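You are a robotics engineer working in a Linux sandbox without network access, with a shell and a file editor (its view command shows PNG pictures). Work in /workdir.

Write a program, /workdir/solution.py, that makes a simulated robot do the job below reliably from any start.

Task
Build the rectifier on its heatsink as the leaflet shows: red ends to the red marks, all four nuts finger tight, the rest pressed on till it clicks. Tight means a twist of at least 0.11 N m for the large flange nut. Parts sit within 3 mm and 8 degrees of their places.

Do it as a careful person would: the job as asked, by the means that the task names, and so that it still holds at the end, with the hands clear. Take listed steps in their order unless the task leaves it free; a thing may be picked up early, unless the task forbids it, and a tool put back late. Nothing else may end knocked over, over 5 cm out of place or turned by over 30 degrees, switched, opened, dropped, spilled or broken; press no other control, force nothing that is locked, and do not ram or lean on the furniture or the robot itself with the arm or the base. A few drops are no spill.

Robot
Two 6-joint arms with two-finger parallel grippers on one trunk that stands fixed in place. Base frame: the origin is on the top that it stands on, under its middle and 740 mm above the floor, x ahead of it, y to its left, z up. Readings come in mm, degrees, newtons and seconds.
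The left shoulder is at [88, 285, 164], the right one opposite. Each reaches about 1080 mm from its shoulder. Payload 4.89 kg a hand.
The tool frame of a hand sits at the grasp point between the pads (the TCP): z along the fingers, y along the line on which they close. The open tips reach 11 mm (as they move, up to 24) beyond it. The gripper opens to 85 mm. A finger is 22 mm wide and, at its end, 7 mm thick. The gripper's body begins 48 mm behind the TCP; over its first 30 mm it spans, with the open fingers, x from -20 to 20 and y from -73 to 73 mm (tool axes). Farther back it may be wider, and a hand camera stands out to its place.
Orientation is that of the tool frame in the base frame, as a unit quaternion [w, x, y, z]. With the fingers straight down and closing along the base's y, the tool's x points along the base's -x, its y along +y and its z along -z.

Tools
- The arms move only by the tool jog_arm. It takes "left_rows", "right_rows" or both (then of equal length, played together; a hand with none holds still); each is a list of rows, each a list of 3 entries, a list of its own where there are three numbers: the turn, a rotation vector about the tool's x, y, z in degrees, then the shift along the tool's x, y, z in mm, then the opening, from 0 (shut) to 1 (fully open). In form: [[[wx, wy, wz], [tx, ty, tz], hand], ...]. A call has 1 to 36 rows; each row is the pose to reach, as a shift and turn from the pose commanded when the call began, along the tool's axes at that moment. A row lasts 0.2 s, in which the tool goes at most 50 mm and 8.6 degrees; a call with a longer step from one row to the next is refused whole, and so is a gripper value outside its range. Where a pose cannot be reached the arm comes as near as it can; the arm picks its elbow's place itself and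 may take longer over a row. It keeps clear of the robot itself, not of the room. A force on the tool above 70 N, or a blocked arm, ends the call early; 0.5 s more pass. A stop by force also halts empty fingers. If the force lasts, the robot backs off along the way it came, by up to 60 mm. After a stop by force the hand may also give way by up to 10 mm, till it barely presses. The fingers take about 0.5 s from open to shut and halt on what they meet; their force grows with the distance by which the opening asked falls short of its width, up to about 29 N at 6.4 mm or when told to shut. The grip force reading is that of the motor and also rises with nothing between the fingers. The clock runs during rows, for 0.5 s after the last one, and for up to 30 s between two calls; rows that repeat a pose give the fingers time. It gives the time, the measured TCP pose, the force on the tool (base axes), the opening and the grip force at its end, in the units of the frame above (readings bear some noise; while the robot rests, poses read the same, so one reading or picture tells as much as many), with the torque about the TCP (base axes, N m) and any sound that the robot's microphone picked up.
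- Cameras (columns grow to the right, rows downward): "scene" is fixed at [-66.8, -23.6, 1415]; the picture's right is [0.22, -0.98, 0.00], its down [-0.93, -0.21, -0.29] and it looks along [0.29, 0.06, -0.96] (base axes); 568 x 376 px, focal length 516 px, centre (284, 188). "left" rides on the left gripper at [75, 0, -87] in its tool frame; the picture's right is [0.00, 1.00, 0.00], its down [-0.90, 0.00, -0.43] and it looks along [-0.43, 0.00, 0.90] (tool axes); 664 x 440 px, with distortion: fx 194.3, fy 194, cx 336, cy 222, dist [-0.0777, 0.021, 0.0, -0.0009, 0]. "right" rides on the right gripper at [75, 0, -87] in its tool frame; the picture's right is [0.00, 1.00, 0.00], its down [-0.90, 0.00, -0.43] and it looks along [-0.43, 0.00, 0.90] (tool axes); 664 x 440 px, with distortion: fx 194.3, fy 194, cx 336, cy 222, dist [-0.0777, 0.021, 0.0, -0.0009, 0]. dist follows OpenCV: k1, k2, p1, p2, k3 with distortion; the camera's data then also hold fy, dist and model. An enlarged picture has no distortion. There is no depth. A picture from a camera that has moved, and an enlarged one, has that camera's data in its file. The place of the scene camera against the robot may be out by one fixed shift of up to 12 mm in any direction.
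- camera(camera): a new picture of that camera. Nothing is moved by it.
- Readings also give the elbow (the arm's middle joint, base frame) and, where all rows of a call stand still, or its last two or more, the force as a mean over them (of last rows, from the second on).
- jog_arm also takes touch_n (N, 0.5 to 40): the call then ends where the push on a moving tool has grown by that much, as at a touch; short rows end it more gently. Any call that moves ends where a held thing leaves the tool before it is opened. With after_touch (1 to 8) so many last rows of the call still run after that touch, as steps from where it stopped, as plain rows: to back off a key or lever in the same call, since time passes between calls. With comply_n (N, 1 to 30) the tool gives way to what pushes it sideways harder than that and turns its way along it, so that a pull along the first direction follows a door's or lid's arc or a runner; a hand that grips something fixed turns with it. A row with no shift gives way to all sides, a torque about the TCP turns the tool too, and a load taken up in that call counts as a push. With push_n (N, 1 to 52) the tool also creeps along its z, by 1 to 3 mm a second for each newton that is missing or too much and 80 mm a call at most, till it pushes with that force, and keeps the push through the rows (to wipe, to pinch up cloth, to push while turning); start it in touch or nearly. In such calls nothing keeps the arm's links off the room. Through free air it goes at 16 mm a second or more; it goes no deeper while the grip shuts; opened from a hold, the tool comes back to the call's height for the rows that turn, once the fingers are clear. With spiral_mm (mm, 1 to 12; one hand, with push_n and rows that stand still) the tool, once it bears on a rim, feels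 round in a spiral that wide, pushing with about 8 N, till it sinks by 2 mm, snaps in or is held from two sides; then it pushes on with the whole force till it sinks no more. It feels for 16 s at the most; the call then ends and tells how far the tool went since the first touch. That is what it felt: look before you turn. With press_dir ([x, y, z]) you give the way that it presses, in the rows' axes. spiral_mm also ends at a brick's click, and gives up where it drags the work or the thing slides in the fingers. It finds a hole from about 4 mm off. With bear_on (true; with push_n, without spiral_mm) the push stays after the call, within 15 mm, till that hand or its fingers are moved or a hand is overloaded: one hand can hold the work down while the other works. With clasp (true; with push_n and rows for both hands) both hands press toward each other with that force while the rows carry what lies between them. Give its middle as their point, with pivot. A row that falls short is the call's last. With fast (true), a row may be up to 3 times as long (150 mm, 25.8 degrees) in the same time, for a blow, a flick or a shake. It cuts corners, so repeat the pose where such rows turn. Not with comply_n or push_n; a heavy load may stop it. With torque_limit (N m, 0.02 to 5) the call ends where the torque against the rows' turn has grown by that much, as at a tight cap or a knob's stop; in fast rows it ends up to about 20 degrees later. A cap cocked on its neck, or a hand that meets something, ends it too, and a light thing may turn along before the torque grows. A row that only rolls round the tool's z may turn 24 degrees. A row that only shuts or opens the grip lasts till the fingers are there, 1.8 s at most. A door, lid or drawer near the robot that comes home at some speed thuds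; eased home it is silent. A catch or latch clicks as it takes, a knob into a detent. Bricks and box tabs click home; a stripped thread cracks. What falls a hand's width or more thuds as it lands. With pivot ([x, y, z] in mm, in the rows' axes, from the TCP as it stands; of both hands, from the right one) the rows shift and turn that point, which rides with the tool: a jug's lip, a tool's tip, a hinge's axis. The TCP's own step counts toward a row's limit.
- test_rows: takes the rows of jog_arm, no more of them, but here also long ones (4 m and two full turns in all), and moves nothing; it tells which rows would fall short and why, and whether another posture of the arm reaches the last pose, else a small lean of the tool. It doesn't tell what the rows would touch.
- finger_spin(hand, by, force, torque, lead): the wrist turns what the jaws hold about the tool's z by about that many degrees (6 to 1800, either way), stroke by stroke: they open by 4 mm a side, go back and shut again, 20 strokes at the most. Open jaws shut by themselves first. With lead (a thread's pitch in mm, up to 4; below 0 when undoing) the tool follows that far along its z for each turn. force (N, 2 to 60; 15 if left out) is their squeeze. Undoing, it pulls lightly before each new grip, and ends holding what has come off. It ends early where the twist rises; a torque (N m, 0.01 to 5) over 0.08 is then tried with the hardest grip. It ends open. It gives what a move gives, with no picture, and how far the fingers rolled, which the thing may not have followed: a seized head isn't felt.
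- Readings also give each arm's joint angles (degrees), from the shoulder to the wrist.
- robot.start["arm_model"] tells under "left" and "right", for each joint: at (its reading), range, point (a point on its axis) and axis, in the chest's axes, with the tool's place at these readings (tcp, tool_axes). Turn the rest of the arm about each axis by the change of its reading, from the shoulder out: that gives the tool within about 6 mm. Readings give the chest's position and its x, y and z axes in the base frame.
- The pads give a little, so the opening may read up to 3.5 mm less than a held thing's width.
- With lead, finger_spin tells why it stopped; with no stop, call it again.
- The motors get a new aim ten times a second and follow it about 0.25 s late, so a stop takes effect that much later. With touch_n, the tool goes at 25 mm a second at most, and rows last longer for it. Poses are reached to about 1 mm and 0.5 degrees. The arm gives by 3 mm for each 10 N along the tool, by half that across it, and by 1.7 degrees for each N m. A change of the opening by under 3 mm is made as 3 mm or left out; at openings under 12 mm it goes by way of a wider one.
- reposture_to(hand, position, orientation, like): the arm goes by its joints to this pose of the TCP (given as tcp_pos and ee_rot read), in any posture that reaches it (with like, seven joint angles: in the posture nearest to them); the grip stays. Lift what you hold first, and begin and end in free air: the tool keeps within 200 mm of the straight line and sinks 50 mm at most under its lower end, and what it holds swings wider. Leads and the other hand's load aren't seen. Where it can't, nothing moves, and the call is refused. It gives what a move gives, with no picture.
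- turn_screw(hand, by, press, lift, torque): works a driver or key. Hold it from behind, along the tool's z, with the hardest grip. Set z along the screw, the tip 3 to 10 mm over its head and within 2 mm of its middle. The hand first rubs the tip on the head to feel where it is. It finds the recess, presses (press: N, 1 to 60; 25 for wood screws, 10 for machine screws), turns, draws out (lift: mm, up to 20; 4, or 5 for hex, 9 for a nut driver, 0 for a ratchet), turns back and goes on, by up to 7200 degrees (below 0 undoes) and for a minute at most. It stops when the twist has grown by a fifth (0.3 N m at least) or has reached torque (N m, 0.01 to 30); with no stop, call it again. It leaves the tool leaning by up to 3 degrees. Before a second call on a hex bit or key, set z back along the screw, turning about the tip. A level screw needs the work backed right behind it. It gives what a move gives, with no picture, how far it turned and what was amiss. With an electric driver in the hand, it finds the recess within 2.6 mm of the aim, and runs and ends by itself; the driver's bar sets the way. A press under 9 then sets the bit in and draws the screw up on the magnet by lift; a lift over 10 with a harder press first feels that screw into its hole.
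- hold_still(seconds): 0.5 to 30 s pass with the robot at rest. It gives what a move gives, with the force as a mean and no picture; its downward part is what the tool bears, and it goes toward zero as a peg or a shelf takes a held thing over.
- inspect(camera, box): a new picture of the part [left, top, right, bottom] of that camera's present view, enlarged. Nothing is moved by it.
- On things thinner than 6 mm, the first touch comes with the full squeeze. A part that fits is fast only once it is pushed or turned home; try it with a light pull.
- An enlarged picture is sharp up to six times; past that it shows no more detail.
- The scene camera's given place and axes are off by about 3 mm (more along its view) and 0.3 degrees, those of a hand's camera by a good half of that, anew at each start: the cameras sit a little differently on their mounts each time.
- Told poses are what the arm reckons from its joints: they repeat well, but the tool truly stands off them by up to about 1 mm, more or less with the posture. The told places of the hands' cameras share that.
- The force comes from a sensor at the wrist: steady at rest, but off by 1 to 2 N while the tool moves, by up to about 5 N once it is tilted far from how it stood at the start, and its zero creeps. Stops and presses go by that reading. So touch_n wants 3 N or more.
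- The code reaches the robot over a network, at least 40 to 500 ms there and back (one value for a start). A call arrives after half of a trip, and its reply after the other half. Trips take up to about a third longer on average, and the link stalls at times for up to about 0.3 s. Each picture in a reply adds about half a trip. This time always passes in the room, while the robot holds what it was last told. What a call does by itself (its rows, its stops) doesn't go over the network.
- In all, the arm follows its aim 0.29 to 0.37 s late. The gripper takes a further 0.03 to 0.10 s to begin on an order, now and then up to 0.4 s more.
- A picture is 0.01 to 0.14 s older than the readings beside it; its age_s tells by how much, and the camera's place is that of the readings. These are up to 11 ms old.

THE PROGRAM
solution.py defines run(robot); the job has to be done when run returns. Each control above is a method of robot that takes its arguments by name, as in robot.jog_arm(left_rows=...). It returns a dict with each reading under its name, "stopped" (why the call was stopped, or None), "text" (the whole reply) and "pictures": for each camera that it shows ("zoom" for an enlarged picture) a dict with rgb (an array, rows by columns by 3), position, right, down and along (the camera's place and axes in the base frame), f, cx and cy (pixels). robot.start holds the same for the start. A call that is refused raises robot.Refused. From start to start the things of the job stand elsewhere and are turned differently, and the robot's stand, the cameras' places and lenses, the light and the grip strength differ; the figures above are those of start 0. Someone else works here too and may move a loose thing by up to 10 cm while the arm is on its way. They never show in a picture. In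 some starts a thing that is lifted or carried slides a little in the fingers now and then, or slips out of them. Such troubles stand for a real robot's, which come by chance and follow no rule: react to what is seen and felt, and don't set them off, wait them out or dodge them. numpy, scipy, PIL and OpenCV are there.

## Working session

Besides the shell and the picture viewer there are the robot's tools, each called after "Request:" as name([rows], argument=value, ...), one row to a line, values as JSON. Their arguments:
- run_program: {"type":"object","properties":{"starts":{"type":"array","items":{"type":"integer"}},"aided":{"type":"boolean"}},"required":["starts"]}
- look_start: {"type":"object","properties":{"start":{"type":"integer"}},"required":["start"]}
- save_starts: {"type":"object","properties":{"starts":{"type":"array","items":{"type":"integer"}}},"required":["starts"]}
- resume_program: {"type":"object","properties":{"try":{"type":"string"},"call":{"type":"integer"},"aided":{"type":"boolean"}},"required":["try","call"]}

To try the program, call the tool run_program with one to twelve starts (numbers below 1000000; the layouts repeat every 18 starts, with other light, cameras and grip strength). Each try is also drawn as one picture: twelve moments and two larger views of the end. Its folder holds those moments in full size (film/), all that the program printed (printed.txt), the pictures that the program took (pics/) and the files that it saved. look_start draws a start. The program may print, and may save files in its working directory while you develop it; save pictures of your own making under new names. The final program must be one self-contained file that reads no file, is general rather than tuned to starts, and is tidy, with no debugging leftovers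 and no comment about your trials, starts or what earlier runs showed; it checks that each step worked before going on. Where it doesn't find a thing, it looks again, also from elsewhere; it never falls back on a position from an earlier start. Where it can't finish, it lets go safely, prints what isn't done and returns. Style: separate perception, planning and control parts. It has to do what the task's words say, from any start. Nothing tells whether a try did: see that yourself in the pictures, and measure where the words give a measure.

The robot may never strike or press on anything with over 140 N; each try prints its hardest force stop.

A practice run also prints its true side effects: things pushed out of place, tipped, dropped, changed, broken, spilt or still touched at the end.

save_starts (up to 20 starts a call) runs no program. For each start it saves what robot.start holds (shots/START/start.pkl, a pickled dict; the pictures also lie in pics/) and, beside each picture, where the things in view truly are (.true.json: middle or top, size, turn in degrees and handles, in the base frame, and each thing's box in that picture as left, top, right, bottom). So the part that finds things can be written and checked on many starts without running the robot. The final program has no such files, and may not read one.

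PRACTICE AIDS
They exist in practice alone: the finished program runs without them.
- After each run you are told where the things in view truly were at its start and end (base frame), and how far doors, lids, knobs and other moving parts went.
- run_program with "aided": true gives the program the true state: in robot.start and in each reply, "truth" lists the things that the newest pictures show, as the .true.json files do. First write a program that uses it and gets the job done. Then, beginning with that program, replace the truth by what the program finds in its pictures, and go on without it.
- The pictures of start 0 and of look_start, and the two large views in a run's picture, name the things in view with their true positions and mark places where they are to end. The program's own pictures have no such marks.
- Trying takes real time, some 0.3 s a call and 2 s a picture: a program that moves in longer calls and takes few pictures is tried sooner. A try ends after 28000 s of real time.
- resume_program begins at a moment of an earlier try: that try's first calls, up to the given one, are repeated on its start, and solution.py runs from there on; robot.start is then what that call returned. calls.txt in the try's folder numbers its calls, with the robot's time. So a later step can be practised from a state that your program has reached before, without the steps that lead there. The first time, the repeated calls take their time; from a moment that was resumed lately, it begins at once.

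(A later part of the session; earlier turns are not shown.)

```bash
cd /workdir; cat src/00_head.py src/10_shapes.py src/12_parts.py
```

```text
"""Builds the welder's rectifier on its heatsink, in the order of the leaflet.

Lengths are in mm, angles in degrees, poses are 4 x 4 matrices in the base frame.
The file has five parts: shapes, perception, planning, control and the job itself.
"""
import contextlib
import copy
import functools
import itertools
import math
import re

import cv2
import numpy as np
from scipy.spatial import ConvexHull
from scipy.spatial.distance import cdist
from scipy.spatial.transform import Rotation

X, Y, Z = np.eye(3)


class Setback(Exception):
    """A step did not work out; the job may try it again. The weight tells how much that speaks
    against the pose of the arm: with 1 another pose is better, with 2 this one is of no use."""

    def __init__(self, message, weight=0):
        super().__init__(message)
        self.weight = weight


def unit(v):
    v = np.asarray(v, float)
    return v / np.linalg.norm(v, axis=-1, keepdims=True)


def turn(vector):
    """Rotation matrix of a rotation vector in degrees."""
    return Rotation.from_rotvec(np.asarray(vector, float), degrees=True).as_matrix()


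def turn_vector(matrix):
    return Rotation.from_matrix(matrix[:3, :3]).as_rotvec(degrees=True)


def pose(position=(0, 0, 0), rotation=None):
    result = np.eye(4)
    result[:3, 3] = position
    if rotation is not None:
        result[:3, :3] = rotation
    return result


def inverse(frame):
    return pose(-frame[:3, :3].T @ frame[:3, 3], frame[:3, :3].T)


def apply(frame, points):
    return np.asarray(points, float) @ frame[:3, :3].T + frame[:3, 3]


def shifted(frame, offset):
    return pose(frame[:3, 3] + offset, frame[:3, :3])


def angle_between(a, b):
    return math.degrees(math.acos(np.clip(unit(a) @ unit(b), -1, 1)))


def wrap(angle, period=360.0):
    return (angle + period / 2) % period - period / 2


def heading(vector):
    return math.degrees(math.atan2(vector[1], vector[0]))


def gap(a, b):
    """Distance and angle between two poses."""
    return (np.linalg.norm(a[:3, 3] - b[:3, 3]),
            np.linalg.norm(turn_vector(a[:3, :3].T @ b[:3, :3])))


# ======================================================================================
# Shapes: the parts as convex solids, flat marks and holes
# ======================================================================================

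class Solid:
    """A convex solid of one colour, with its faces and edges."""

    def __init__(self, points, colour, drawn=True):
        self.points, self.colour, self.drawn = np.asarray(points, float), colour, drawn
        hull, planes = ConvexHull(self.points), []
        self.volume = hull.volume
        for plane in hull.equations:
            if not any(np.abs(plane - known).max() < 1e-4 for known in planes):
                planes.append(plane)
        self.planes = np.array(planes)
        self.faces, sides = [], {}
        for number, plane in enumerate(self.planes):
            corners = np.flatnonzero(np.abs(self.points @ plane[:3] + plane[3]) < 1e-3)
            spokes = self.points[corners] - self.points[corners].mean(0)
            across = np.cross(plane[:3], spokes[0])
            corners = corners[np.argsort(np.arctan2(spokes @ across, spokes @ spokes[0]))]
            self.faces.append(corners)
            for a, b in zip(corners, np.roll(corners, -1)):
                sides.setdefault((min(a, b), max(a, b)), []).append(number)
        self.edges = [(a, b, *pair) for (a, b), pair in sides.items() if len(pair) == 2]

    def placed(self, frame):
        return Solid(apply(frame, self.points), self.colour, self.drawn)

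    def hides(self, points, eye):
        """Which of the points lie behind this solid, seen from the eye."""
        depth = points @ self.planes[:, :3].T + self.planes[:, 3] + 0.04
        slope = (self.planes[:, :3] @ eye + self.planes[:, 3] + 0.04) - depth
        crossing = -depth / np.where(np.abs(slope) < 1e-9, 1e-9, slope)
        enter = np.where(slope < 0, crossing, 0).max(1)
        leave = np.where(slope >= 0, crossing, 1).min(1)
        return enter < leave


class Mark:
    """A convex outline on a face that looks up (or down); with a depth, the rim of a hole."""

    def __init__(self, outline, z, colour=None, depth=0.0, facing=1):
        self.points = np.c_[outline, np.full(len(outline), float(z))]
        self.colour, self.depth, self.normal = colour, depth, facing * Z

    def placed(self, frame):
        points = apply(frame, self.points)
        return Mark(points[:, :2], points[0, 2], self.colour, self.depth, self.normal[2])

    def shows(self, points, eye):
        """Which points at the bottom of the hole are seen through its mouth."""
        share = (self.points[0, 2] - points[:, 2]) / (eye[2] - points[:, 2])
        through = points[:, :2] + share[:, None] * (eye[:2] - points[:, :2])
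        corner = self.points[:, :2]
        side = np.roll(corner, -1, 0) - corner
        inward = unit(np.c_[-side[:, 1], side[:, 0]])
        return (through @ inward.T - (corner * inward).sum(1)).min(1) > 0.15


def block(xs, ys, zs, colour, bevel=0.0, drawn=True):
    middle = np.array([np.mean(xs), np.mean(ys), np.mean(zs)])
    half = np.abs([xs[1] - xs[0], ys[1] - ys[0], zs[1] - zs[0]]) / 2
    signs = np.array(list(itertools.product((-1, 1), repeat=3)))
    halves = [half - bevel * (1 - axis) for axis in np.eye(3)] if bevel else [half]
    return Solid(np.vstack([middle + signs * h for h in halves]), colour, drawn)


def circle(radius, x=0.0, y=0.0, sides=24):
    angles = np.arange(sides) * 2 * np.pi / sides
    return np.c_[x + radius * np.cos(angles), y + radius * np.sin(angles)]


def oblong(width, length, x=0.0, y=0.0):
    return np.array([[-1, -1], [1, -1], [1, 1], [-1, 1]]) * [width / 2, length / 2] + [x, y]


def turned(profile, colour, x=0.0, y=0.0, sides=24):
    """A solid of revolution from (radius, height) pairs."""
    return Solid(np.vstack([np.c_[circle(r, x, y, sides), np.full(sides, z)]
                            for r, z in profile]), colour)


class Shape:
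    """Solids and marks in one frame, with points sampled along all their edges."""

    def __init__(self, solids, marks=(), spacing=1.5):
        self.solids, self.marks = list(solids), list(marks)
        corners, edges = [], []
        for solid in self.solids:
            first = len(corners)
            corners.extend(solid.points)
            if solid.drawn:
                edges += [(first + a, first + b, solid.planes[f, :3], solid.planes[g, :3], -1)
                          for a, b, f, g in solid.edges]
        for number, mark in enumerate(self.marks):
            for sunk in {0.0, mark.depth}:
                first, count = len(corners), len(mark.points)
                corners.extend(mark.points - sunk * mark.normal)
                edges += [(first + k, first + (k + 1) % count, mark.normal, mark.normal,
                           number if sunk else -1) for k in range(count)]
        self.corners = np.array(corners)
        samples = []
        for a, b, *rest in edges:
            count = max(1, round(np.linalg.norm(self.corners[a] - self.corners[b]) / spacing))
            samples += [(a, b, (k + 0.5) / count, *rest) for k in range(count)]
        self.start, self.end, self.share, self.left, self.right, self.hole = (
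            np.array(column) for column in zip(*samples))
        run = self.corners[self.end] - self.corners[self.start]
        self.points = self.corners[self.start] + self.share[:, None] * run
        self.tangents = unit(run)
        self.sharp = ((self.left * self.right).sum(1) < 0.9) | np.all(self.left == self.right, 1)
        self.hull = self.corners[ConvexHull(self.corners).vertices]
        self.low, self.high = self.hull.min(0), self.hull.max(0)
        self.middle = (self.low + self.high) / 2
        self.centroid = np.average([solid.points.mean(0) for solid in self.solids], 0,
                                   [solid.volume for solid in self.solids])
        self.radius = np.linalg.norm(self.hull - self.middle, axis=1).max()
        self.planes = np.vstack([solid.planes for solid in self.solids])
        self.firsts = np.cumsum([0] + [len(solid.planes) for solid in self.solids[:-1]])

    def distance(self, points, far):
        """About how near the nearest of the points comes (below 0: inside), at most `far`."""
        points = points[((points > self.low - far) & (points < self.high + far)).all(1)]
        if not len(points):
            return far
        heights = points @ self.planes[:, :3].T + self.planes[:, 3]
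        return min(far, np.maximum.reduceat(heights, self.firsts, axis=1).min())

    def hides(self, points, eye):
        hidden = np.zeros(len(points), bool)
        for solid in self.solids:
            hidden |= solid.hides(points, eye)
        return hidden

    def visible(self, eye):
        """Numbers of the edge samples that can be seen from the eye (in the shape's frame)."""
        sight = unit(eye - self.points)
        left, right = (self.left * sight).sum(1) > 0.02, (self.right * sight).sum(1) > 0.02
        seen = np.flatnonzero(np.where(self.sharp, left | right, left ^ right)
                              & (np.abs((self.tangents * sight).sum(1)) < 0.97))
        tested = self.points[seen]
        clear = np.ones(len(seen), bool)
        for number in set(self.hole[seen]) - {-1}:
            inside, mark = self.hole[seen] == number, self.marks[number]
            clear[inside] = mark.shows(tested[inside], eye)
            tested[inside] += mark.depth * mark.normal
        return seen[clear & ~self.hides(tested, eye)]


def shape_gap(first, first_pose, second, second_pose, far=10.0):
    """The distance between two shapes, at most `far`."""
    between = inverse(first_pose) @ second_pose
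    if np.linalg.norm(apply(between, second.middle) - first.middle) > first.radius + second.radius + far:
        return far
    return min(first.distance(apply(between, second.points), far),
               second.distance(apply(inverse(between), first.points), far))


def module_shape():
    solids = [block((-17, 17), (-47, 47), (0, 5), None),
              block((-17, 17), (-33, 33), (5, 25), "black", 2.0),
              block((-17.1, 17.1), (-33.4, -30.6), (12, 24.2), "red", 0.6)]
    holes = []
    for side in (-1, 1):
        solids += [block((-10.9, 10.9), (side * 11.1, side * 28.9), (25, 25.8), "brass"),
                   turned([(4, 25.8), (4, 34.6), (3.05, 36.5)], "brass", 0, side * 20, 16),
                   block((side * 16.5, side * 17.05), (-16.2, 24.2), (8.5, 21), None)]
        holes.append(Mark(circle(2.85, 0, side * 41, 16), 5, depth=5))
    return Shape(solids, holes, 2.0)


def link_shape(sleeve):
    tab = [(67 + x * thick, y * wide, z) for x in (-1, 1) for y in (-1, 1)
           for thick, wide, z in ((1.5, 10, 18), (1.5, 10, 40.3), (0.3, 8.6, 42.3))]
    return Shape([block((-70, 45), (-10, 10), (0, 3), "copper"),
                  block((45, 63.5), (-10.4, 10.4), (0.4, 3.2), sleeve),
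                  block((63.5, 70.5), (-12, 12), (0.4, 18), sleeve, 1.0),
                  block((44, 68.5), (-10, 10), (0, 0.3), "copper", drawn=False),
                  Solid(tab, "copper")],
                 [Mark(circle(4.55, x, 0, 20), z, "hole", 3, facing)
                  for x in LINK_HOLES for z, facing in ((3, 1), (0, -1))], 2.0)


def capacitor_shape():
    foot = [(x * (7 - cut), y * (15.5 - cut), z) for x in (-1, 1) for y in (-1, 1)
            for cut, z in ((1.0, 0), (0, 1.3), (0, 9))]
    return Shape([Solid(foot, "yellow"), block((-7, 7), (-15.5, 15.5), (7, 25.8), "yellow", 2.0)],
                 spacing=1.2)


def switch_shape():
    return Shape([turned([(7.2, 0), (8, 1.2), (8, 6.8)], None),
                  turned([(8, 6.8), (8, 17.8), (7, 19)], "white"),
                  turned([(2.55, 19), (2.55, 19.3)], "red", sides=16)], spacing=1.2)


def nut_shape():
    return Shape([turned([(8.8, 0), (8.8, 1.1), (6.4, 2.4)], "steel"),
                  turned([(7.52, 1.5), (7.52, 11)], "steel", sides=6)],
                 [Mark(circle(4.15, sides=16), 11, "hole"),
                  Mark(circle(4.15, sides=16), 0, "hole", facing=-1)], 1.0)


def boot_shape():
    return Shape([block((-6, 6), (-13.8, 13.8), (0, 24.5), "red"),
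                  block((-6, 6), (-13.9, 13.9), (24.5, 27.5), "red", 0.8)], spacing=1.2)


def sensor_shape():
    clips = [block((-6, 6), (side * 13.5, side * 17.5), (15, 17), "white") for side in (-1, 1)]
    return Shape([block((-11, 11), (-19, 19), (0, 15), "blue")] + clips,
                 [Mark(oblong(3.6, 20.6), 15, "hole")], 1.2)


def heatsink_shape():
    """In its frame z = 0 is the top face, and the red marks lie toward -y."""
    solids = [block((-99.1, 99.1), (-64.1, 64.1), (-4, 0), None),
              block((-88.55, -67.45), (-55.05, -16.95), (0, 8), None),
              block((66, 90), (23, 47), (0, 6), None)]
    marks = [Mark(oblong(14.4, 31.4, -78, -36), 8, depth=8), Mark(circle(8.2, 78, 35), 6, depth=6)]
    for x in (-36, 36):
        marks += [Mark(oblong(24, 8, x, -57), 0.05, "red"), Mark(oblong(31, 70, x), 0.05)]
        solids += [turned([(2.6, 0), (2.6, 8), (1.05, 11)], None, x, y, 8) for y in (-41, 41)]
    return Shape(solids, marks, 2.5)


def rest_shape():
    return Shape([block((-51, -39), (-50, 50), (0, 14), "wood"),
                  block((39, 51), (-50, 50), (0, 14), "wood"),
                  block((-39, 39), (-12, 12), (0, 4), "wood")], spacing=3.0)


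FULL_OPENING = 85.0


def tip_reach(width):
    """How far the finger tips reach beyond the TCP at an opening."""
    return 25.0 - 57.15 * (1 - math.sqrt(1 - ((width / 2 - 5.6) / 57.15) ** 2))


def pads_shape(width):
    """The two finger pads at an opening, in the tool's frame."""
    tip, inner = tip_reach(width), width / 2 + 0.1
    outline = ((11, tip - 37.3), (11, tip - 3.4), (8.4, tip))
    return Shape([Solid([(k * x, side * (inner + y), z) for x, z in outline for k in (-1, 1)
                         for y in layer], None)
                  for side in (-1, 1) for layer in ((0, 1.56), (1.56, 6.6))], spacing=1.2)


@functools.lru_cache(maxsize=None)
def hand_shape(width):
    """The whole gripper with its camera at an opening, in the tool's frame."""
    tip, inner = tip_reach(width), width / 2
    solids = [block((-20, 20), (-42, 42), (-105, -48), None),
              block((-56, 38), (-38, 38), (-150, -82), None),
              block((38, 98), (-21, 21), (-126, -84), None)]
    for side in (-1, 1):
        linkage = ((12, inner, tip - 38), (12, inner + 16, tip - 38), (13, inner + 32, tip - 43),
                   (19.5, 63 + width / 8, tip - 92), (19.5, 7, -80), (19.5, inner, tip - 48))
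        solids += [block((-11, 11), (side * inner, side * (inner + 6.7)), (tip - 38, tip), None),
                   block((-8, 8), (side * (inner + 6), side * (inner + 13.5)), (tip - 38, tip - 6), None),
                   Solid([(k * x, side * y, z) for x, y, z in linkage for k in (-1, 1)], None)]
    return Shape(solids, spacing=5.0)


class Grip:
    """Where a part can be pinched: the line of closing, the width there, and the patch for the
    pads to cover, given by its middle, half its length and half its height."""

    def __init__(self, axis, width, middle, half_length, half_height):
        self.axis, self.width, self.middle = unit(axis), width, np.array(middle, float)
        self.up = X if self.axis[2] else Z
        steps = np.array(list(itertools.product(np.linspace(-1, 1, 7), repeat=2)))
        self.patch = self.middle + steps @ [half_length * np.cross(self.up, self.axis), half_height * self.up]


def round_grips(width, height, half_height):
    return tuple(Grip(turn(Z * angle) @ X, width, (0, 0, height), 0, half_height)
                 for angle in range(0, 180, 30))


class Kind:
    """A kind of part, found by a patch of its `colour` of some least area and width. `period` is
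    the turn about its z after which it looks the same (0: any), `ups` are the directions in its
    frame that can point up when it lies on the bench. The best grips come first."""

    def __init__(self, name, shape, colour, least_patch, period, grips=(), ups=(Z,), count=1):
        self.name, self.shape, self.colour, self.period = name, shape, colour, period
        self.least_area, self.least_width = least_patch
        self.grips, self.ups, self.count = grips, ups, count
        self.round = period < 90
        self.unsteady = colour == "copper"

    def yaws(self, up, fineness):
        """Turns about the vertical that differ for a lie: the larger the part, the more of them."""
        span = (self.period or 1) if abs(up[2]) > 0.99 else 360
        return np.arange(0, span, min(15, fineness / self.shape.radius))


LINK_HOLES = (-54.0, 18.0)
LINK_GRIPS = (Grip(X, 3.0, (67, 0, 30), 8, 10), Grip(Y, 24.0, (67, 0, 10), 3, 7),
              Grip(Z, 3.0, (0, 0, 1.5), 7, 8))
LINK_UPS = (Z, unit((0.018, 1, 0)), unit((0.018, -1, 0)), unit((0.28, 0, -1)))
BOX_UPS = (Z, X, Y, -Z)

MODULE = Kind("diode module", module_shape(), "black", (200, 4), 360,
              (Grip(X, 34.0, (0, 0, 15), 8, 8), Grip(Y, 66.4, (0, 0, 17), 8, 6),
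               Grip(X, 34.0, (0, 16, 15), 8, 8), Grip(X, 34.0, (0, -16, 15), 8, 8),
               Grip(X, 34.0, (0, 0, 5), 8, 5)),
              (Z, X, -X, unit((0.69, 0, -0.72)), unit((-0.69, 0, -0.72))), count=2)
CAPACITOR = Kind("snubber capacitor", capacitor_shape(), "yellow", (120, 0), 180,
                 (Grip(Y, 31.0, (0, 0, 17.5), 5, 6.5), Grip(X, 14.0, (0, 0, 17.5), 8, 6.5),
                  Grip(Z, 25.8, (0, 0, 12.9), 11, 5)), BOX_UPS)
SWITCH = Kind("thermal switch", switch_shape(), "white", (50, 0), 0,
              (*round_grips(16.0, 13.2, 4.5), Grip(Z, 19.3, (0, 0, 9.6), 5, 5)), (Z, X, -Z))
BLACK_LINK, RED_LINK = (Kind(sleeve + " sleeved link", link_shape(sleeve), "copper", (200, 0), 360,
                             LINK_GRIPS, LINK_UPS) for sleeve in ("black", "red"))
NUT = Kind("large flange nut", nut_shape(), "steel", (40, 0), 60,
           (*round_grips(15.0, 7.2, 3.6), *round_grips(17.6, 3.0, 3.0), Grip(Z, 11.0, (0, 0, 5.5), 6, 6)),
           (Z, unit((0, 1, -0.23)), -Z), count=4)
BOOT = Kind("terminal boot", boot_shape(), "red", (120, 0), 180,
            (Grip(Y, 27.6, (0, 0, 16), 5, 8), Grip(X, 12.0, (0, 0, 16), 8, 8),
             Grip(Z, 27.5, (0, 0, 13.7), 10, 4)), BOX_UPS)
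SENSOR = Kind("current sensor", sensor_shape(), "blue", (120, 0), 180,
              (Grip(Y, 38.0, (0, 0, 8.5), 8, 6), Grip(X, 22.0, (0, 0, 8.5), 8, 6),
               Grip(Z, 15.0, (0, 0, 7.5), 8, 8)), BOX_UPS)
LINK_REST = Kind("link rest", rest_shape(), "wood", (500, 0), 180)
KINDS = (BLACK_LINK, RED_LINK, MODULE, LINK_REST, CAPACITOR, SENSOR, BOOT, SWITCH, NUT)

HEATSINK = heatsink_shape()
HEATSINK_TOP = 46.0
HEATSINK_BODY = Shape([block((-106, 106), (-75, 75), (-HEATSINK_TOP, -22), None),
                       block((-100, 100), (-65, 65), (-22, 0), None)] + HEATSINK.solids[1:],
                      spacing=6.0)
LEAFLET_WIDTH = 420.0
LEAFLET = Shape([Solid([(x * LEAFLET_WIDTH / 2, y, z) for x in (-1, 1)
                        for y, z in ((0, 0), (153, 265), (193, 0))], None)], spacing=20.0)
PAD_TOP, LINK_THICKNESS, COLLAR_TOP, STUD_TOP, PITCH = 25.8, 3.0, 18.0, 36.5, 1.25


class Step:
    """One part to fit: its place in the heatsink's frame, how it is made fast there, and how far
    above that place it first meets the work. `press` is the height of the face to press on."""

    def __init__(self, name, kind, place, fastening, entry, press=None):
        self.name, self.kind, self.place = name, kind, place
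        self.fastening, self.entry, self.press = fastening, entry, press


RED_PLACE, BLACK_PLACE = pose((18, -20, PAD_TOP)), pose((-18, 20, PAD_TOP), turn(Z * 180))
ON_TAB, NUT_SEAT = pose((67, 0, COLLAR_TOP)), PAD_TOP + LINK_THICKNESS
STEPS = (Step("first diode module", MODULE, pose((36, 0, 0)), "click", 11.0, 25.0),
         Step("second diode module", MODULE, pose((-36, 0, 0)), "click", 11.0, 25.0),
         Step("snubber capacitor", CAPACITOR, pose((-78, -36, 0)), "click", 8.0, 25.8),
         Step("thermal switch", SWITCH, pose((78, 35, 0)), "click", 6.0, 19.3),
         Step("red link", RED_LINK, RED_PLACE, "lay", STUD_TOP - PAD_TOP),
         Step("black link", BLACK_LINK, BLACK_PLACE, "lay", STUD_TOP - PAD_TOP),
         *(Step(f"nut {number}", NUT, pose((x, y, NUT_SEAT)), "screw", STUD_TOP - NUT_SEAT)
           for number, (x, y) in enumerate(((36, -20), (-36, 20), (-36, -20), (36, 20)), 1)),
         Step("terminal boot", BOOT, RED_PLACE @ ON_TAB, "click", 24.3, 27.5),
         Step("current sensor", SENSOR, BLACK_PLACE @ ON_TAB, "click", 24.3, 15.0))


@functools.lru_cache(maxsize=None)
def assembly_shape(count):
    """The heatsink with the parts of the first steps, but for the nuts, whose turn is unknown."""
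    solids, marks = list(HEATSINK.solids), list(HEATSINK.marks)
    for step in STEPS[:count]:
        if step.kind is not NUT:
            solids += [solid.placed(step.place) for solid in step.kind.shape.solids]
            marks += [mark.placed(step.place) for mark in step.kind.shape.marks]
    return Shape(solids, marks, 2.0)
```

```bash
cd /workdir; cat src/20_view.py src/22_fit.py src/24_plan.py
```

```text
# ======================================================================================
# Perception: pictures, colours and the fitting of shapes
# ======================================================================================

class View:
    """One picture and its camera. `mount` corrects the told place of the camera."""

    def __init__(self, picture, mount=None, tool=None, opening=None):
        self.rgb = np.ascontiguousarray(picture["rgb"])
        self.height, self.width = self.rgb.shape[:2]
        axes = np.array([picture["right"], picture["down"], picture["along"]], float).T
        self.told = pose(picture["position"], Rotation.from_matrix(axes).as_matrix())
        self.mount = np.eye(4) if mount is None else mount
        self.focal = np.array([picture["f"], picture.get("fy", picture["f"])], float)
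        self.centre = np.array([picture["cx"], picture["cy"]], float) - 0.5
        self.distortion = picture.get("dist")
        self.tool, self.opening = tool, opening
        self.smooth = cv2.GaussianBlur(self.rgb.astype(np.float32), (0, 0), 0.8)

    @property
    def camera(self):
        return self.told @ self.mount

    @property
    def eye(self):
        return self.camera[:3, 3]

    def project(self, points):
        local = apply(inverse(self.camera), points)
        flat = local[..., :2] / np.maximum(local[..., 2:], 1.0)
        if self.distortion is not None:
            flat = distort(flat, self.distortion)
        return flat * self.focal + self.centre

    def ray(self, pixels):
        flat = (np.asarray(pixels, float) - self.centre) / self.focal
        if self.distortion is not None:
            seen = flat.copy()
            for _ in range(12):
                flat = flat + 0.7 * (seen - distort(flat, self.distortion))
        return np.concatenate([flat, np.ones_like(flat[..., :1])], -1) @ self.camera[:3, :3].T

    def on_level(self, pixels, z):
        """The points at height z that show at these pixels."""
        ray = self.ray(pixels)
        return self.eye + ray * (z - self.eye[2]) / np.minimum(ray[..., 2:], -1e-6)

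    def contains(self, pixels, margin=0):
        return ((pixels >= margin) & (pixels <= np.array([self.width, self.height]) - 1 - margin)).all(-1)

    def scale(self, point):
        """Pixels per mm at a point."""
        return self.focal[0] / max(apply(inverse(self.camera), point)[2], 1.0)


def distort(flat, coefficients):
    k1, k2, p1, p2, k3 = coefficients
    x, y = flat[..., 0], flat[..., 1]
    r2 = np.minimum(x * x + y * y, 9.0)
    gain = 1 + r2 * (k1 + r2 * (k2 + r2 * k3))
    return np.stack([x * gain + 2 * p1 * x * y + p2 * (r2 + 2 * x * x),
                     y * gain + p1 * (r2 + 2 * y * y) + 2 * p2 * x * y], -1)


def lookup(image, pixels):
    """Bilinear values of an image at pixels of shape (rows, columns, 2)."""
    return cv2.remap(image, pixels.astype(np.float32), None, cv2.INTER_LINEAR,
                     borderMode=cv2.BORDER_REPLICATE)


class EdgeMatch:
    """The edges of a shape at a pose, paired with the nearest edges of one picture."""

    def __init__(self, view, shape, where, reach, covers=()):
        self.view = view
        index = shape.visible(apply(inverse(where), view.eye))
        points = apply(where, shape.points[index])
        pixels = view.project(points)
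        keep = view.contains(pixels, 3)
        for cover, cover_pose in covers:
            back = inverse(cover_pose)
            keep[keep] = ~cover.hides(apply(back, points[keep]), apply(back, view.eye))
        self.index, self.points, pixels = index[keep], points[keep], pixels[keep]
        self.count = len(self.index)
        self.offset = self.strength = np.zeros(0)
        self.normals = self.targets = np.zeros((0, 2))
        if not self.count:
            return
        ahead = view.project(self.points + 0.2 * shape.tangents[self.index] @ where[:3, :3].T)
        along = unit(ahead - pixels)
        self.normals = np.c_[-along[:, 1], along[:, 0]]
        self.offset, self.strength = self._search(pixels, along, reach)
        self.targets = pixels + self.offset[:, None] * self.normals

    def _search(self, pixels, along, reach):
        steps = np.arange(-math.ceil(reach) - 2, math.ceil(reach) + 3)
        line = pixels[:, None] + steps[:, None] * self.normals[:, None]
        profile = np.mean([lookup(self.view.smooth, line + k * along[:, None])
                           for k in (-2, 0, 2)], 0)
        slope = np.linalg.norm(profile[:, 2:] - profile[:, :-2], axis=2)
        level = profile.mean(2)
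        before, peak, after = slope[:, :-2], slope[:, 1:-1], slope[:, 2:]
        contrast = peak / (level[:, 2:-2] + 40.0)
        steps = steps[2:-2]
        merit = (np.sqrt(np.minimum(contrast, 0.25)) * ((peak >= before) & (peak > after))
                 * (contrast > 0.03) * np.exp(-0.5 * (steps / (0.6 * reach + 0.5)) ** 2))
        rows, best = np.arange(len(pixels)), merit.argmax(1)
        before, peak, after = before[rows, best], peak[rows, best], after[rows, best]
        fine = 0.5 * (after - before) / np.maximum(2 * peak - before - after, 1e-6)
        strength = np.clip(contrast[rows, best] / 0.15, 0, 1) * (merit[rows, best] > 0)
        return steps[best] + np.clip(fine, -0.5, 0.5), strength

    def weights(self, reach):
        return self.strength * np.clip(1 - (self.offset / (1.2 * reach)) ** 2, 0, 1) ** 2

    def gradients(self):
        """How each pixel moves along its normal as its point moves in the camera's frame."""
        local = apply(inverse(self.view.camera), self.points)
        depth = local[:, 2:]
        sideways = self.normals * self.view.focal / depth
        return local, np.c_[sideways, -(sideways * local[:, :2] / depth).sum(1)]

    def pose_jacobian(self, pivot):
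        push = self.gradients()[1] @ self.view.camera[:3, :3].T
        return np.c_[push, np.radians(np.cross(self.points - pivot, push))]

    def mount_jacobian(self):
        local, push = self.gradients()
        return -np.c_[push, np.radians(np.cross(local, push))]


def nudged(where, step, pivot):
    """A pose shifted by step[:3] and turned by step[3:] about the pivot."""
    rotation = turn(step[3:])
    return pose(pivot + step[:3] + rotation @ (where[:3, 3] - pivot), rotation @ where[:3, :3])


EDGE_WEIGHT = 0.15
FINE_REACHES = (8, 6, 4, 3, 2, 2)


class Fit:
    """A fitted pose, with the share of the shape's visible edges that the pictures bear out."""

    def __init__(self, where, matches):
        self.pose = where
        self.count = sum(match.count for match in matches)
        good = sum(((np.abs(m.offset) < 1.2) & (m.strength > 0.2)).sum() for m in matches)
        self.share = good / max(self.count, 1)


def spread(shifts, turns, axes=np.eye(3)):
    """Information matrix of a pose known to within these shifts and turns along the axes."""
    both = np.kron(np.eye(2), axes)
    return both @ np.diag(1 / np.square(np.r_[shifts, turns])) @ both.T


def fit_pose(views, shape, start, information, reaches=FINE_REACHES, covers=None, prior=None):
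    """Moves a shape till its edges lie on those of the pictures. `information` tells how well
    `prior` (or the start) is known; `covers` gives for a view what may hide the shape."""
    where, prior = start, start if prior is None else prior
    for reach in (*reaches, None):
        matches = [EdgeMatch(view, shape, where, reach or 2, covers(view) if covers else ())
                   for view in views]
        pivot = apply(where, shape.middle)
        error = np.r_[pivot - apply(prior, shape.middle), turn_vector(where[:3, :3] @ prior[:3, :3].T)]
        normal, pull = information.copy(), -information @ error
        for match in matches:
            if match.count:
                jacobian = match.pose_jacobian(pivot)
                weights = match.weights(reach or 2) * EDGE_WEIGHT / max(1, (reach or 2) / 3) ** 2
                normal += jacobian.T @ (jacobian * weights[:, None])
                pull += jacobian.T @ (weights * match.offset)
        if reach is None:
            return Fit(where, matches)
        where = nudged(where, np.linalg.solve(normal, pull), pivot)


def fit_mount(views):
    """How the camera truly sits on its hand, from pictures of the hand's own pads: the correction
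    of its told place, and the share of the pads' edges that bear it out."""
    known, fits = np.diag(1 / np.square([2.5] * 3 + [0.1] * 3)), []
    pads = [pads_shape(view.opening) for view in views]
    starts = itertools.product((0, -1.5, 1.5, -3, 3), (0, -2.5, 2.5), (0, -3.5, 3.5))
    for start in sorted(starts, key=lambda start: np.linalg.norm(np.divide(start, (1.5, 2, 3)))):
        mount = np.r_[start, 0.0, 0, 0]
        for reach in (20, 14, 9, 6, 4, 3, 2, 2):
            normal, pull, matches = known.copy(), -known @ mount, []
            for view, shape in zip(views, pads):
                view.mount = pose(mount[:3], turn(mount[3:]))
                matches.append(EdgeMatch(view, shape, view.tool, reach))
                jacobian = matches[-1].mount_jacobian()
                weights = matches[-1].weights(reach) * EDGE_WEIGHT / max(1, reach / 3) ** 2 / len(views)
                normal += jacobian.T @ (jacobian * weights[:, None])
                pull += jacobian.T @ (weights * matches[-1].offset)
            mount = mount + np.linalg.solve(normal, pull)
        fits.append(Fit(pose(mount[:3], turn(mount[3:])), matches))
        if fits[-1].share > 0.86:
            break
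    return max(fits, key=lambda fit: fit.share)


def reaches_for(view, point, distance):
    """Falling widths of search, in pixels, that find edges up to a distance in mm away."""
    widest = max(distance * view.scale(point), 4.0)
    return (*np.geomspace(widest, 2, math.ceil(math.log(widest / 2, 1.45)) + 1), 2)


def hand_cover(view):
    """The gripper that carries a view's camera, as something that hides what lies behind."""
    if view.tool is None:
        return []
    return [(fingers_shape(round(view.opening)), view.tool)]


@functools.lru_cache(maxsize=None)
def fingers_shape(width):
    solids = hand_shape(width).solids
    return Shape(solids[:1] + solids[3:], spacing=50.0)


class PlanView(View):
    """Pictures taken from one place, joined into one that looks straight down on a part of the
    bench. The first picture takes in all the others and sets their brightness."""

    def __init__(self, views, low, high, pixel_size):
        first = views[0]
        columns, rows = np.ceil((np.asarray(high) - low) / pixel_size).astype(int)
        super().__init__({"rgb": np.zeros((rows, columns, 3), np.float32), "position": first.eye,
                          "right": X, "down": -Y, "along": -Z, "f": first.eye[2] / pixel_size,
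                          "cx": (first.eye[0] - low[0]) / pixel_size,
                          "cy": (high[1] - first.eye[1]) / pixel_size},
                         tool=first.tool, opening=first.opening)
        self.pixel_size = pixel_size
        coarse = self.on_level(8.0 * pixel_grid(columns // 8 + 2, rows // 8 + 2), 0.0)
        fine = pixel_grid(columns, rows) / 8
        total = np.zeros((rows, columns), np.float32)
        for view in views:
            pixels = lookup(view.project(coarse).astype(np.float32), fine)
            colours = lookup(view.rgb.astype(np.float32), pixels)
            inside = np.minimum(pixels, np.float32([view.width - 1, view.height - 1]) - pixels)
            weight = np.clip(np.minimum(inside[..., 0], inside[..., 1]) / 12, 0, 1)
            samples = colours[::6, ::6]
            if view is first:
                reference, weight = samples, weight * 1e-3
            else:
                usable = ((weight[::6, ::6] > 0) & (np.minimum(samples, reference).min(2) > 35)
                          & (np.maximum(samples, reference).max(2) < 240))
                if usable.any():
                    colours = colours * np.median(reference[usable] / samples[usable], 0)
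            self.rgb += colours * weight[..., None]
            total += weight
        self.rgb /= np.maximum(total, 1e-9)[..., None]
        self.smooth = cv2.GaussianBlur(self.rgb, (0, 0), 0.8)
        self.seen = total > 0


def pixel_grid(columns, rows):
    return np.dstack(np.meshgrid(np.arange(columns, dtype=np.float32), np.arange(rows, dtype=np.float32)))


def fill(image, pixels, value):
    """Paints the convex outline of some pixels."""
    corners = cv2.convexHull(np.round(np.clip(pixels, -2e4, 2e4) * 8).astype(np.int32))
    cv2.fillConvexPoly(image, corners, value, shift=3)


def grown(mask, pixels):
    return cv2.dilate(mask.astype(np.uint8), np.ones((2 * pixels + 1,) * 2, np.uint8)) > 0


def bench_colour(rgb, usable):
    """The colour of the bare bench at every pixel, shadows and all."""
    small = cv2.resize(rgb, None, fx=0.125, fy=0.125, interpolation=cv2.INTER_AREA)
    usable = cv2.resize(usable.astype(np.float32), small.shape[1::-1], interpolation=cv2.INTER_AREA) > 0.9
    logs = np.log(small + 4)
    tint = logs - logs.mean(2, keepdims=True)
    usable &= (np.abs(tint).max(2) < 0.25) & (small.min(2) > 25) & (small.max(2) < 250)
    if not usable.any():
        return np.full_like(rgb, 128)
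    samples = np.c_[tint[usable] / 0.025, logs[usable].mean(1) / 0.25]
    tried = samples[::len(samples) // 60 + 1]
    centre = tried[np.argmax((np.linalg.norm(tried[:, None] - samples, axis=2) < 1).sum(1))]
    usable &= np.linalg.norm(tint / 0.025 - centre[:3], axis=2) < 2.6
    field = np.broadcast_to(np.median(logs[usable], 0), logs.shape)
    for blur, tolerance in ((14, 0.7), (6, 0.3), (3, 0.14)):
        weight = (usable & (np.abs((logs - field).mean(2)) < tolerance)).astype(np.float32)
        field = field + (cv2.GaussianBlur((logs - field) * weight[..., None], (0, 0), blur)
                         / (cv2.GaussianBlur(weight, (0, 0), blur)[..., None] + 0.02))
    return cv2.resize(np.exp(field) - 4, rgb.shape[1::-1], interpolation=cv2.INTER_LINEAR)
```

```bash
cd /workdir; cat src/26_find.py src/27_measure.py
```

```text
def ramp(value, zero, one):
    return np.clip((value - zero) / (one - zero), 0, 1)


def colour_maps(rgb, bench):
    """For each colour of the parts, how well every pixel agrees with it (0 to 1)."""
    red, green, blue = cv2.split(np.log((rgb + 4) / (bench + 4)).astype(np.float32))
    light = np.maximum(np.maximum(red, green), blue)
    tint, hue = cv2.cartToPolar(red - green, blue - green, angleInDegrees=True)

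    def hued(middle, width, least):
        return ramp(np.abs(wrap(hue - middle)), width + 3, width - 3) * ramp(tint, 0.6 * least, 1.2 * least)

    pale = ramp(tint, 0.24, 0.14)
    maps = {"red": hued(5, 24, 0.28), "yellow": hued(-90, 13, 0.5), "blue": hued(140, 28, 0.34),
            "wood": hued(-63, 12, 0.22), "white": pale * ramp(light, 0.12, 0.3),
            "black": ramp(tint, 0.4, 0.25) * ramp(light, -0.2, -0.55),
            "thing": ramp(np.hypot(tint / 0.06, light / 0.2), 0.7, 1.3)}
    glare = (np.maximum(0.5 * ramp(light, 0.35, 0.55), 0.8 * ramp(rgb[..., 0], 225, 245))
             * (1 - np.maximum(maps["red"], maps["yellow"])))
    maps["copper"] = np.maximum(hued(-38, 16, 0.26), glare)
    maps["brass"] = np.maximum(hued(-66, 14, 0.18), glare)
    maps["steel"] = np.maximum(hued(145, 35, 0.085) * ramp(tint, 0.55, 0.4), 0.8 * maps["white"])
    maps["hole"] = np.maximum(ramp(light, -0.15, -0.45), 0.4 * maps["steel"])
    return maps


class Thing:
    """A part of some kind at a pose. `quality` tells how well the pictures bore it out.
    A `stray` was found by a search, and need not lie flat on the bench."""

    def __init__(self, kind, where, quality=1.0, stray=False):
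        self.kind, self.pose, self.quality, self.stray = kind, where, quality, stray

    @property
    def middle(self):
        return apply(self.pose, self.kind.shape.middle)

    @property
    def hull(self):
        return apply(self.pose, self.kind.shape.hull)


def resting(kind, up, yaw, spot):
    """The pose of a part that lies with one direction up, its middle straight over a spot."""
    axis = np.cross(up, Z)
    tip_over = turn((unit(axis) if axis.any() else X) * angle_between(up, Z))
    rotation = turn(Z * yaw) @ tip_over
    middle = rotation @ kind.shape.middle
    return pose(spot - [middle[0], middle[1], (kind.shape.hull @ rotation[2]).min()], rotation)


def stencils(shape, where, project, size):
    """How a shape looks from above: a mask for each of its colours, and one for all of it."""
    patches = [(apply(where, solid.points), solid.colour) for solid in shape.solids]
    patches.sort(key=lambda patch: round(patch[0][:, 2].mean()))
    patches += [(apply(where, mark.points), mark.colour) for mark in shape.marks
                if mark.colour and where[2, :3] @ mark.normal > 0.7]
    colours = list({colour for _, colour in patches})
    labels = np.zeros(size, np.uint8)
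    for points, colour in patches:
        fill(labels, project(points), 1 + colours.index(colour))
    return {colour: labels == 1 + k for k, colour in enumerate(colours) if colour}, labels > 0


CLEAR_FIND, LEAST_FIND = 0.75, 0.5


class Finder:
    """Finds the parts in a plan view. `free` is where they are still looked for."""

    def __init__(self, plan, spheres, fixtures=()):
        self.plan = plan
        hidden = (~plan.seen).astype(np.uint8)
        for *centre, radius in spheres[spheres[:, 2] + spheres[:, 3] < plan.eye[2] - 30]:
            sight = unit(centre - plan.eye)
            across = unit(np.cross(sight, Y))
            rim = circle(radius, sides=12) @ np.array([across, np.cross(sight, across)])
            fill(hidden, plan.project(centre + rim), 1)
        for shape, where in hand_cover(plan):
            for solid in shape.solids:
                fill(hidden, plan.project(apply(where, solid.points)), 1)
        self.open = hidden == 0
        self.free = self.open.copy()
        for shape, where in fixtures:
            self.block_out(shape, where, 3.0)
        self.maps = colour_maps(plan.smooth, bench_colour(plan.smooth, self.free))

    def block_out(self, shape, where, margin=2.0):
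        mask = np.zeros(self.free.shape, np.uint8)
        for solid in shape.solids:
            fill(mask, self.plan.project(apply(where, solid.points)), 1)
        self.free &= ~grown(mask, round(margin / self.plan.pixel_size))

    def keep_to(self, outline):
        mask = np.zeros(self.free.shape, np.uint8)
        fill(mask, self.plan.project(outline), 1)
        self.free &= mask > 0

    def shows(self, points, mask=None):
        """Which of the points lie in the part of the picture that is open to view."""
        pixels = self.plan.project(points)
        mask = self.open if mask is None else mask
        inside = self.plan.contains(pixels) & (points[..., 2] < self.plan.eye[2])
        column, row = np.where(inside[..., None], pixels, 0).round().astype(int).transpose(-1, *range(pixels.ndim - 1))
        return inside & mask[row, column]

    def misses(self, thing):
        """Whether the spot of a thing is in clear view, and it is not there."""
        return self.shows(thing.hull, self.free).all() and self.agreement(thing.kind, thing.pose) < 0.25

    def blobs(self, colour, usable, least_width=0):
        """Areas (mm^2), middles, half sizes and masks of the patches of a colour, largest first."""
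        mask = ((self.maps[colour] > 0.55) & usable).astype(np.uint8)
        mask = cv2.morphologyEx(mask, cv2.MORPH_CLOSE, np.ones((3, 3), np.uint8))
        size = round(least_width / self.plan.pixel_size / 2) * 2 + 1
        mask = cv2.morphologyEx(mask, cv2.MORPH_OPEN, np.ones((size, size), np.uint8))
        _, labels, stats, _ = cv2.connectedComponentsWithStats(mask)
        for k in 1 + np.argsort(-stats[1:, 4]):
            yield (stats[k, 4] * self.plan.pixel_size ** 2, stats[k, :2] + stats[k, 2:4] // 2,
                   stats[k, 2:4].max() / 2, lambda k=k: labels == k)

    def heatsink(self, done):
        """The fit of the heatsink with the parts of so many steps, by its two red marks, or None."""
        marks = [self.plan.on_level(middle, HEATSINK_TOP) for area, middle, *_
                 in self.blobs("red", self.open) if 110 < area < 420]
        fits = []
        for a, b in itertools.permutations(marks, 2):
            if abs(np.linalg.norm(b - a) - 72) < 6:
                start = pose((a + b) / 2, turn(Z * heading(b - a))) @ pose((0, 57, 0))
                fits.append(fit_pose([self.plan], assembly_shape(done), start,
                                     spread((4, 4, 0.5), (0.1, 0.1, 3)), covers=hand_cover))
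        best = max(fits, key=lambda fit: fit.share, default=None)
        return best if best and best.share > 0.45 and best.count > 200 else None

    def parts(self, kinds, tumbled):
        """The parts of these kinds that lie on the bench. Those of a tumbled kind may lie any
        way up. Clear finds come first, doubtful ones share out what is left."""
        found, doubtful = [], []
        for colour, rivals in itertools.groupby(kinds, lambda kind: kind.colour):
            rivals, untried = list(rivals), np.ones_like(self.free)
            lies = [(kind, up) for kind in rivals for up in kind.ups
                    if up is Z or kind in tumbled or kind.unsteady]
            for _ in range(12):
                blobs = self.blobs(colour, self.free & untried, rivals[0].least_width)
                area, middle, half, mask = next(blobs, (0,) * 4)
                if area < rivals[0].least_area:
                    break
                thing = self.identify(lies, middle, half)
                if thing and thing.quality > CLEAR_FIND:
                    found.append(thing)
                    self.block_out(thing.kind.shape, thing.pose)
                else:
                    doubtful += [thing] if thing else []
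                    untried &= ~mask()
        for thing in sorted(doubtful, key=lambda thing: -thing.quality * thing.kind.shape.radius ** 0.1):
            if self.agreement(thing.kind, thing.pose) > 0.3:
                found.append(thing)
                self.block_out(thing.kind.shape, thing.pose)
        return found

    def _evidence(self, colour, middle, half):
        """A cut-out round a pixel: 1 for the colour, -1 against it, 0 where that isn't known."""
        cut = [cv2.remap(image, pixel_grid(2 * half, 2 * half) + np.float32(middle - half), None,
                         cv2.INTER_NEAREST) for image in (self.maps[colour], self.free.view(np.uint8))]
        return (2 * cut[0] - 1) * cut[1]

    def identify(self, lies, middle, half):
        """The part that best explains a patch round a pixel, given as (kind, up) what it may be."""
        radius = lies[0][0].shape.radius / self.plan.pixel_size
        if half > 3 * radius:
            return None
        things = [self.refine(kind, where) for kind, where in self._guesses(lies, middle, half)]
        best = max(things, key=lambda thing: thing.quality + 0.06 * (thing.pose[2, 2] > 0.9))
        return best if best.quality > LEAST_FIND else None

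    def _guesses(self, lies, middle, half):
        """The few resting poses that explain the colours round a pixel best."""
        radius = lies[0][0].shape.radius / self.plan.pixel_size
        step = max(1, round(radius / 22))
        size = round(1.25 * radius / step) + 3
        play = round(min(half, radius) * 0.6 / step) + 3
        reach = size + play

        @functools.lru_cache(maxsize=None)
        def evidence(colour):
            return cv2.resize(self._evidence(colour, middle, reach * step), (2 * reach, 2 * reach),
                              interpolation=cv2.INTER_AREA)

        guesses = []
        for kind, up in lies:
            height = apply(resting(kind, up, 0, np.zeros(3)), kind.shape.middle)[2]
            spot = self.plan.on_level(middle, height) * (1, 1, 0)
            for yaw in kind.yaws(up, 400):
                masks, whole = stencils(kind.shape, resting(kind, up, yaw, spot),
                                        lambda p: (self.plan.project(p) - middle + 0.5) / step + size - 0.5,
                                        (2 * size, 2 * size))
                masks = {colour: mask.astype(np.float32) for colour, mask in masks.items()}
                score = sum(cv2.matchTemplate(evidence(colour), mask, cv2.TM_CCORR)
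                            for colour, mask in masks.items())
                _, gain, _, corner = cv2.minMaxLoc(score)
                pixel = middle + (np.array(corner) - play) * step
                guesses.append((gain, kind, tuple(up), yaw, self.plan.on_level(pixel, height) * (1, 1, 0)))
        guesses.sort(key=lambda guess: -guess[0])
        chosen = []
        for gain, kind, up, yaw, spot in guesses:
            period = (kind.period or 1) if abs(up[2]) > 0.99 else 360
            if (gain >= guesses[0][0] - 0.3 * abs(guesses[0][0]) and len(chosen) < 6
                    and not any(kind is k and up == u and abs(wrap(yaw - y, period)) < 25
                                for k, u, y, _ in chosen)):
                chosen.append((kind, up, yaw, spot))
        return [(kind, resting(kind, np.array(up), yaw, spot)) for kind, up, yaw, spot in chosen]

    def refine(self, kind, start):
        """The part fitted near a pose: lying flat, or else propped on something."""
        reach = min(12.0, max(4.0, kind.shape.radius / 9 / self.plan.pixel_size))
        reaches = (reach, 0.7 * reach, *FINE_REACHES[2:])
        flat = fit_pose([self.plan], kind.shape, start, spread((4, 4, 0.3), (0.3, 0.3, 8)), reaches, hand_cover)
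        fits = [(flat.share, flat)]
        if kind.shape.radius > 40:
            free = fit_pose([self.plan], kind.shape, flat.pose, spread((8, 8, 8), (8, 8, 8)), reaches, hand_cover)
            fits.append((free.share - 0.06, free))
        share, fit = max(fits, key=lambda pair: pair[0])
        return Thing(kind, fit.pose, math.sqrt(max(share, 0) * self.agreement(kind, fit.pose)))

    def agreement(self, kind, where):
        """How well the colours on and round a part agree with a pose of it (0 to 1)."""
        middle = self.plan.project(apply(where, kind.shape.middle)).round()
        half = round(1.4 * kind.shape.radius / self.plan.pixel_size) + 8
        masks, whole = stencils(kind.shape, where, lambda p: self.plan.project(p) - middle + half,
                                (2 * half, 2 * half))
        evidence = {colour: self._evidence(colour, middle, half) for colour in {*masks, kind.colour}}
        known = evidence[kind.colour] != 0
        if not any(mask.any() for mask in masks.values()) or known[whole].mean() < 0.6:
            return 0.0
        shares = [(mask.sum() ** 0.5, 0.5 + 0.5 * evidence[colour][mask].mean())
                  for colour, mask in masks.items() if mask.any()]
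        weights, shares = np.array(shares).T
        inside = np.exp(np.average(np.log(0.1 + 0.9 * shares), weights=weights))
        distance = cv2.distanceTransform((~whole).view(np.uint8), cv2.DIST_L2, 3) * self.plan.pixel_size
        around = np.maximum(evidence[kind.colour][(distance > 1.5) & (distance < 5)], 0).mean()
        return float(np.clip(inside - (0.5 if kind.colour == "black" else 1.2) * around, 0, 1))


class LeafletFinder:
    """Gathers, picture by picture, where the lower edge of the leaflet behind the heatsink runs."""

    def __init__(self, heatsink):
        self.frames = [heatsink @ pose((0, distance, -HEATSINK_TOP), turn(Z * yaw))
                       for yaw in range(-9, 10) for distance in range(140, 270, 3)]
        self.along = np.arange(-380, 381, 5.0)
        self.votes = np.zeros((len(self.frames), len(self.along)))

    def add(self, finder):
        line = self.along[:, None] * X
        sides = []
        for offsets in ((3, 7, 14), (-3, -7, -14)):
            points = [np.array([apply(frame, line + Y * offset) for frame in self.frames]) for offset in offsets]
            sides.append((np.mean([lookup(finder.maps["thing"], finder.plan.project(p)) for p in points], 0),
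                          finder.shows(points[-1])))
        (behind, open_behind), (before, open_before) = sides
        self.votes += (behind - before - 0.35) * open_behind * open_before

    def best(self):
        """The pose of the middle of that edge, or None while too little of it was seen."""
        sums = cv2.boxFilter(self.votes, -1, (round(LEAFLET_WIDTH / 5) + 1, 1), normalize=False,
                             borderType=cv2.BORDER_CONSTANT) - np.abs(self.along) / 1000
        row, column = np.unravel_index(sums.argmax(), sums.shape)
        return self.frames[row] @ pose(self.along[column] * X) if sums.max() > 8 else None


def examine(view, thing, kinds, tumbled, spheres, fixtures):
    """The part of one of these kinds that a close picture shows where a thing is expected, or None."""
    corners = view.on_level(view.project(thing.hull), 0.0)[:, :2]
    plan = PlanView([view], corners.min(0) - 40, corners.max(0) + 40,
                    max(0.2, (np.ptp(corners, axis=0).max() + 80) / 500))
    finder = Finder(plan, spheres, fixtures)
    found = [finder.refine(thing.kind, thing.pose), *finder.parts(kinds, tumbled)]
    near = [other for other in found if np.linalg.norm(other.middle - thing.middle) < thing.kind.shape.radius + 15]
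    best = max(near, key=lambda other: other.quality + 0.04 * (other.pose[2, 2] > 0.9))
    return best if best.quality > LEAST_FIND + 0.05 else None


def fit_lying(view, thing, work):
    """The fit of a loose part whose pose is nearly known; the work may hide some of it."""
    rise, tilt = (1.0, 1.0) if thing.stray or thing.kind.unsteady else (0.3, 0.2)
    information = spread((1.5, 1.5, rise), (tilt, tilt, 2.0 if thing.kind.period or thing.stray else 0.01))
    return fit_pose([view], thing.kind.shape, thing.pose, information,
                    reaches_for(view, thing.middle, 2.5), lambda view: hand_cover(view) + work)


def fit_held(view, kind, held):
    """The fit of a part between the fingers. It may have slid or turned in the plane of the pads."""
    expected, axes = view.tool @ held, view.tool[:3, :3]
    pivot = apply(view.tool, Z * 18)
    reaches = reaches_for(view, pivot, 2.0)
    steady = fit_pose([view], kind.shape, expected, spread((0.8, 0.5, 0.6), (0.5, 0.7, 0.5), axes),
                      reaches, hand_cover)
    if steady.share > 0.7:
        return steady
    loose, best = spread((3, 0.5, 3), (1, 8, 0.7), axes), steady
    for swing in (0, 12, 24, 36, 48, 60, 75, 90):
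        fits = [fit_pose([view], kind.shape, nudged(expected, np.r_[axes @ (x, 0, z), axes[:, 1] * angle], pivot),
                         loose, reaches, hand_cover)
                for x in (0, -4, 4) for z in (0, 4, 9) for angle in {swing, -swing}]
        best = max(best, *fits, key=lambda fit: fit.share)
        if swing and best.share > 0.52:
            break
    return best if best.share > steady.share + 0.1 else steady


def fit_work(view, done, heatsink, covers, distance):
    """The fit of the heatsink with the parts on it, known to within a distance."""
    return fit_pose([view], assembly_shape(done), heatsink,
                    spread((distance / 2, distance / 2, 0.4), (0.1, 0.1, distance / 6)),
                    reaches_for(view, heatsink[:3, 3], distance), lambda view: hand_cover(view) + covers)


def align(view, bench):
    """Corrects the place of a picture's camera by the work, where enough of that shows in it."""
    fit = fit_work(view, bench.done, bench.heatsink, bench.fitted_nuts(), 4.0)
    if fit.share > 0.35 and fit.count > 500:
        view.mount = inverse(view.told) @ bench.heatsink @ inverse(fit.pose) @ view.camera


def fit_placed(view, kind, place, others):
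    """The fit of a part that should sit in its place."""
    yaw = {0: 0.01, 60: 20.0}.get(kind.period, 1.5)
    starts = [place]
    if kind is NUT:
        starts = [place @ pose(Z * rise, turn(Z * angle)) for angle in (0, 20, 40) for rise in (0, 3, 6.5)]
    return max((fit_pose([view], kind.shape, start, spread((0.8, 0.8, 1.5), (1, 1, yaw)),
                         reaches_for(view, place[:3, 3], 2.5), lambda view: hand_cover(view) + others)
                for start in starts), key=lambda fit: fit.share)
```

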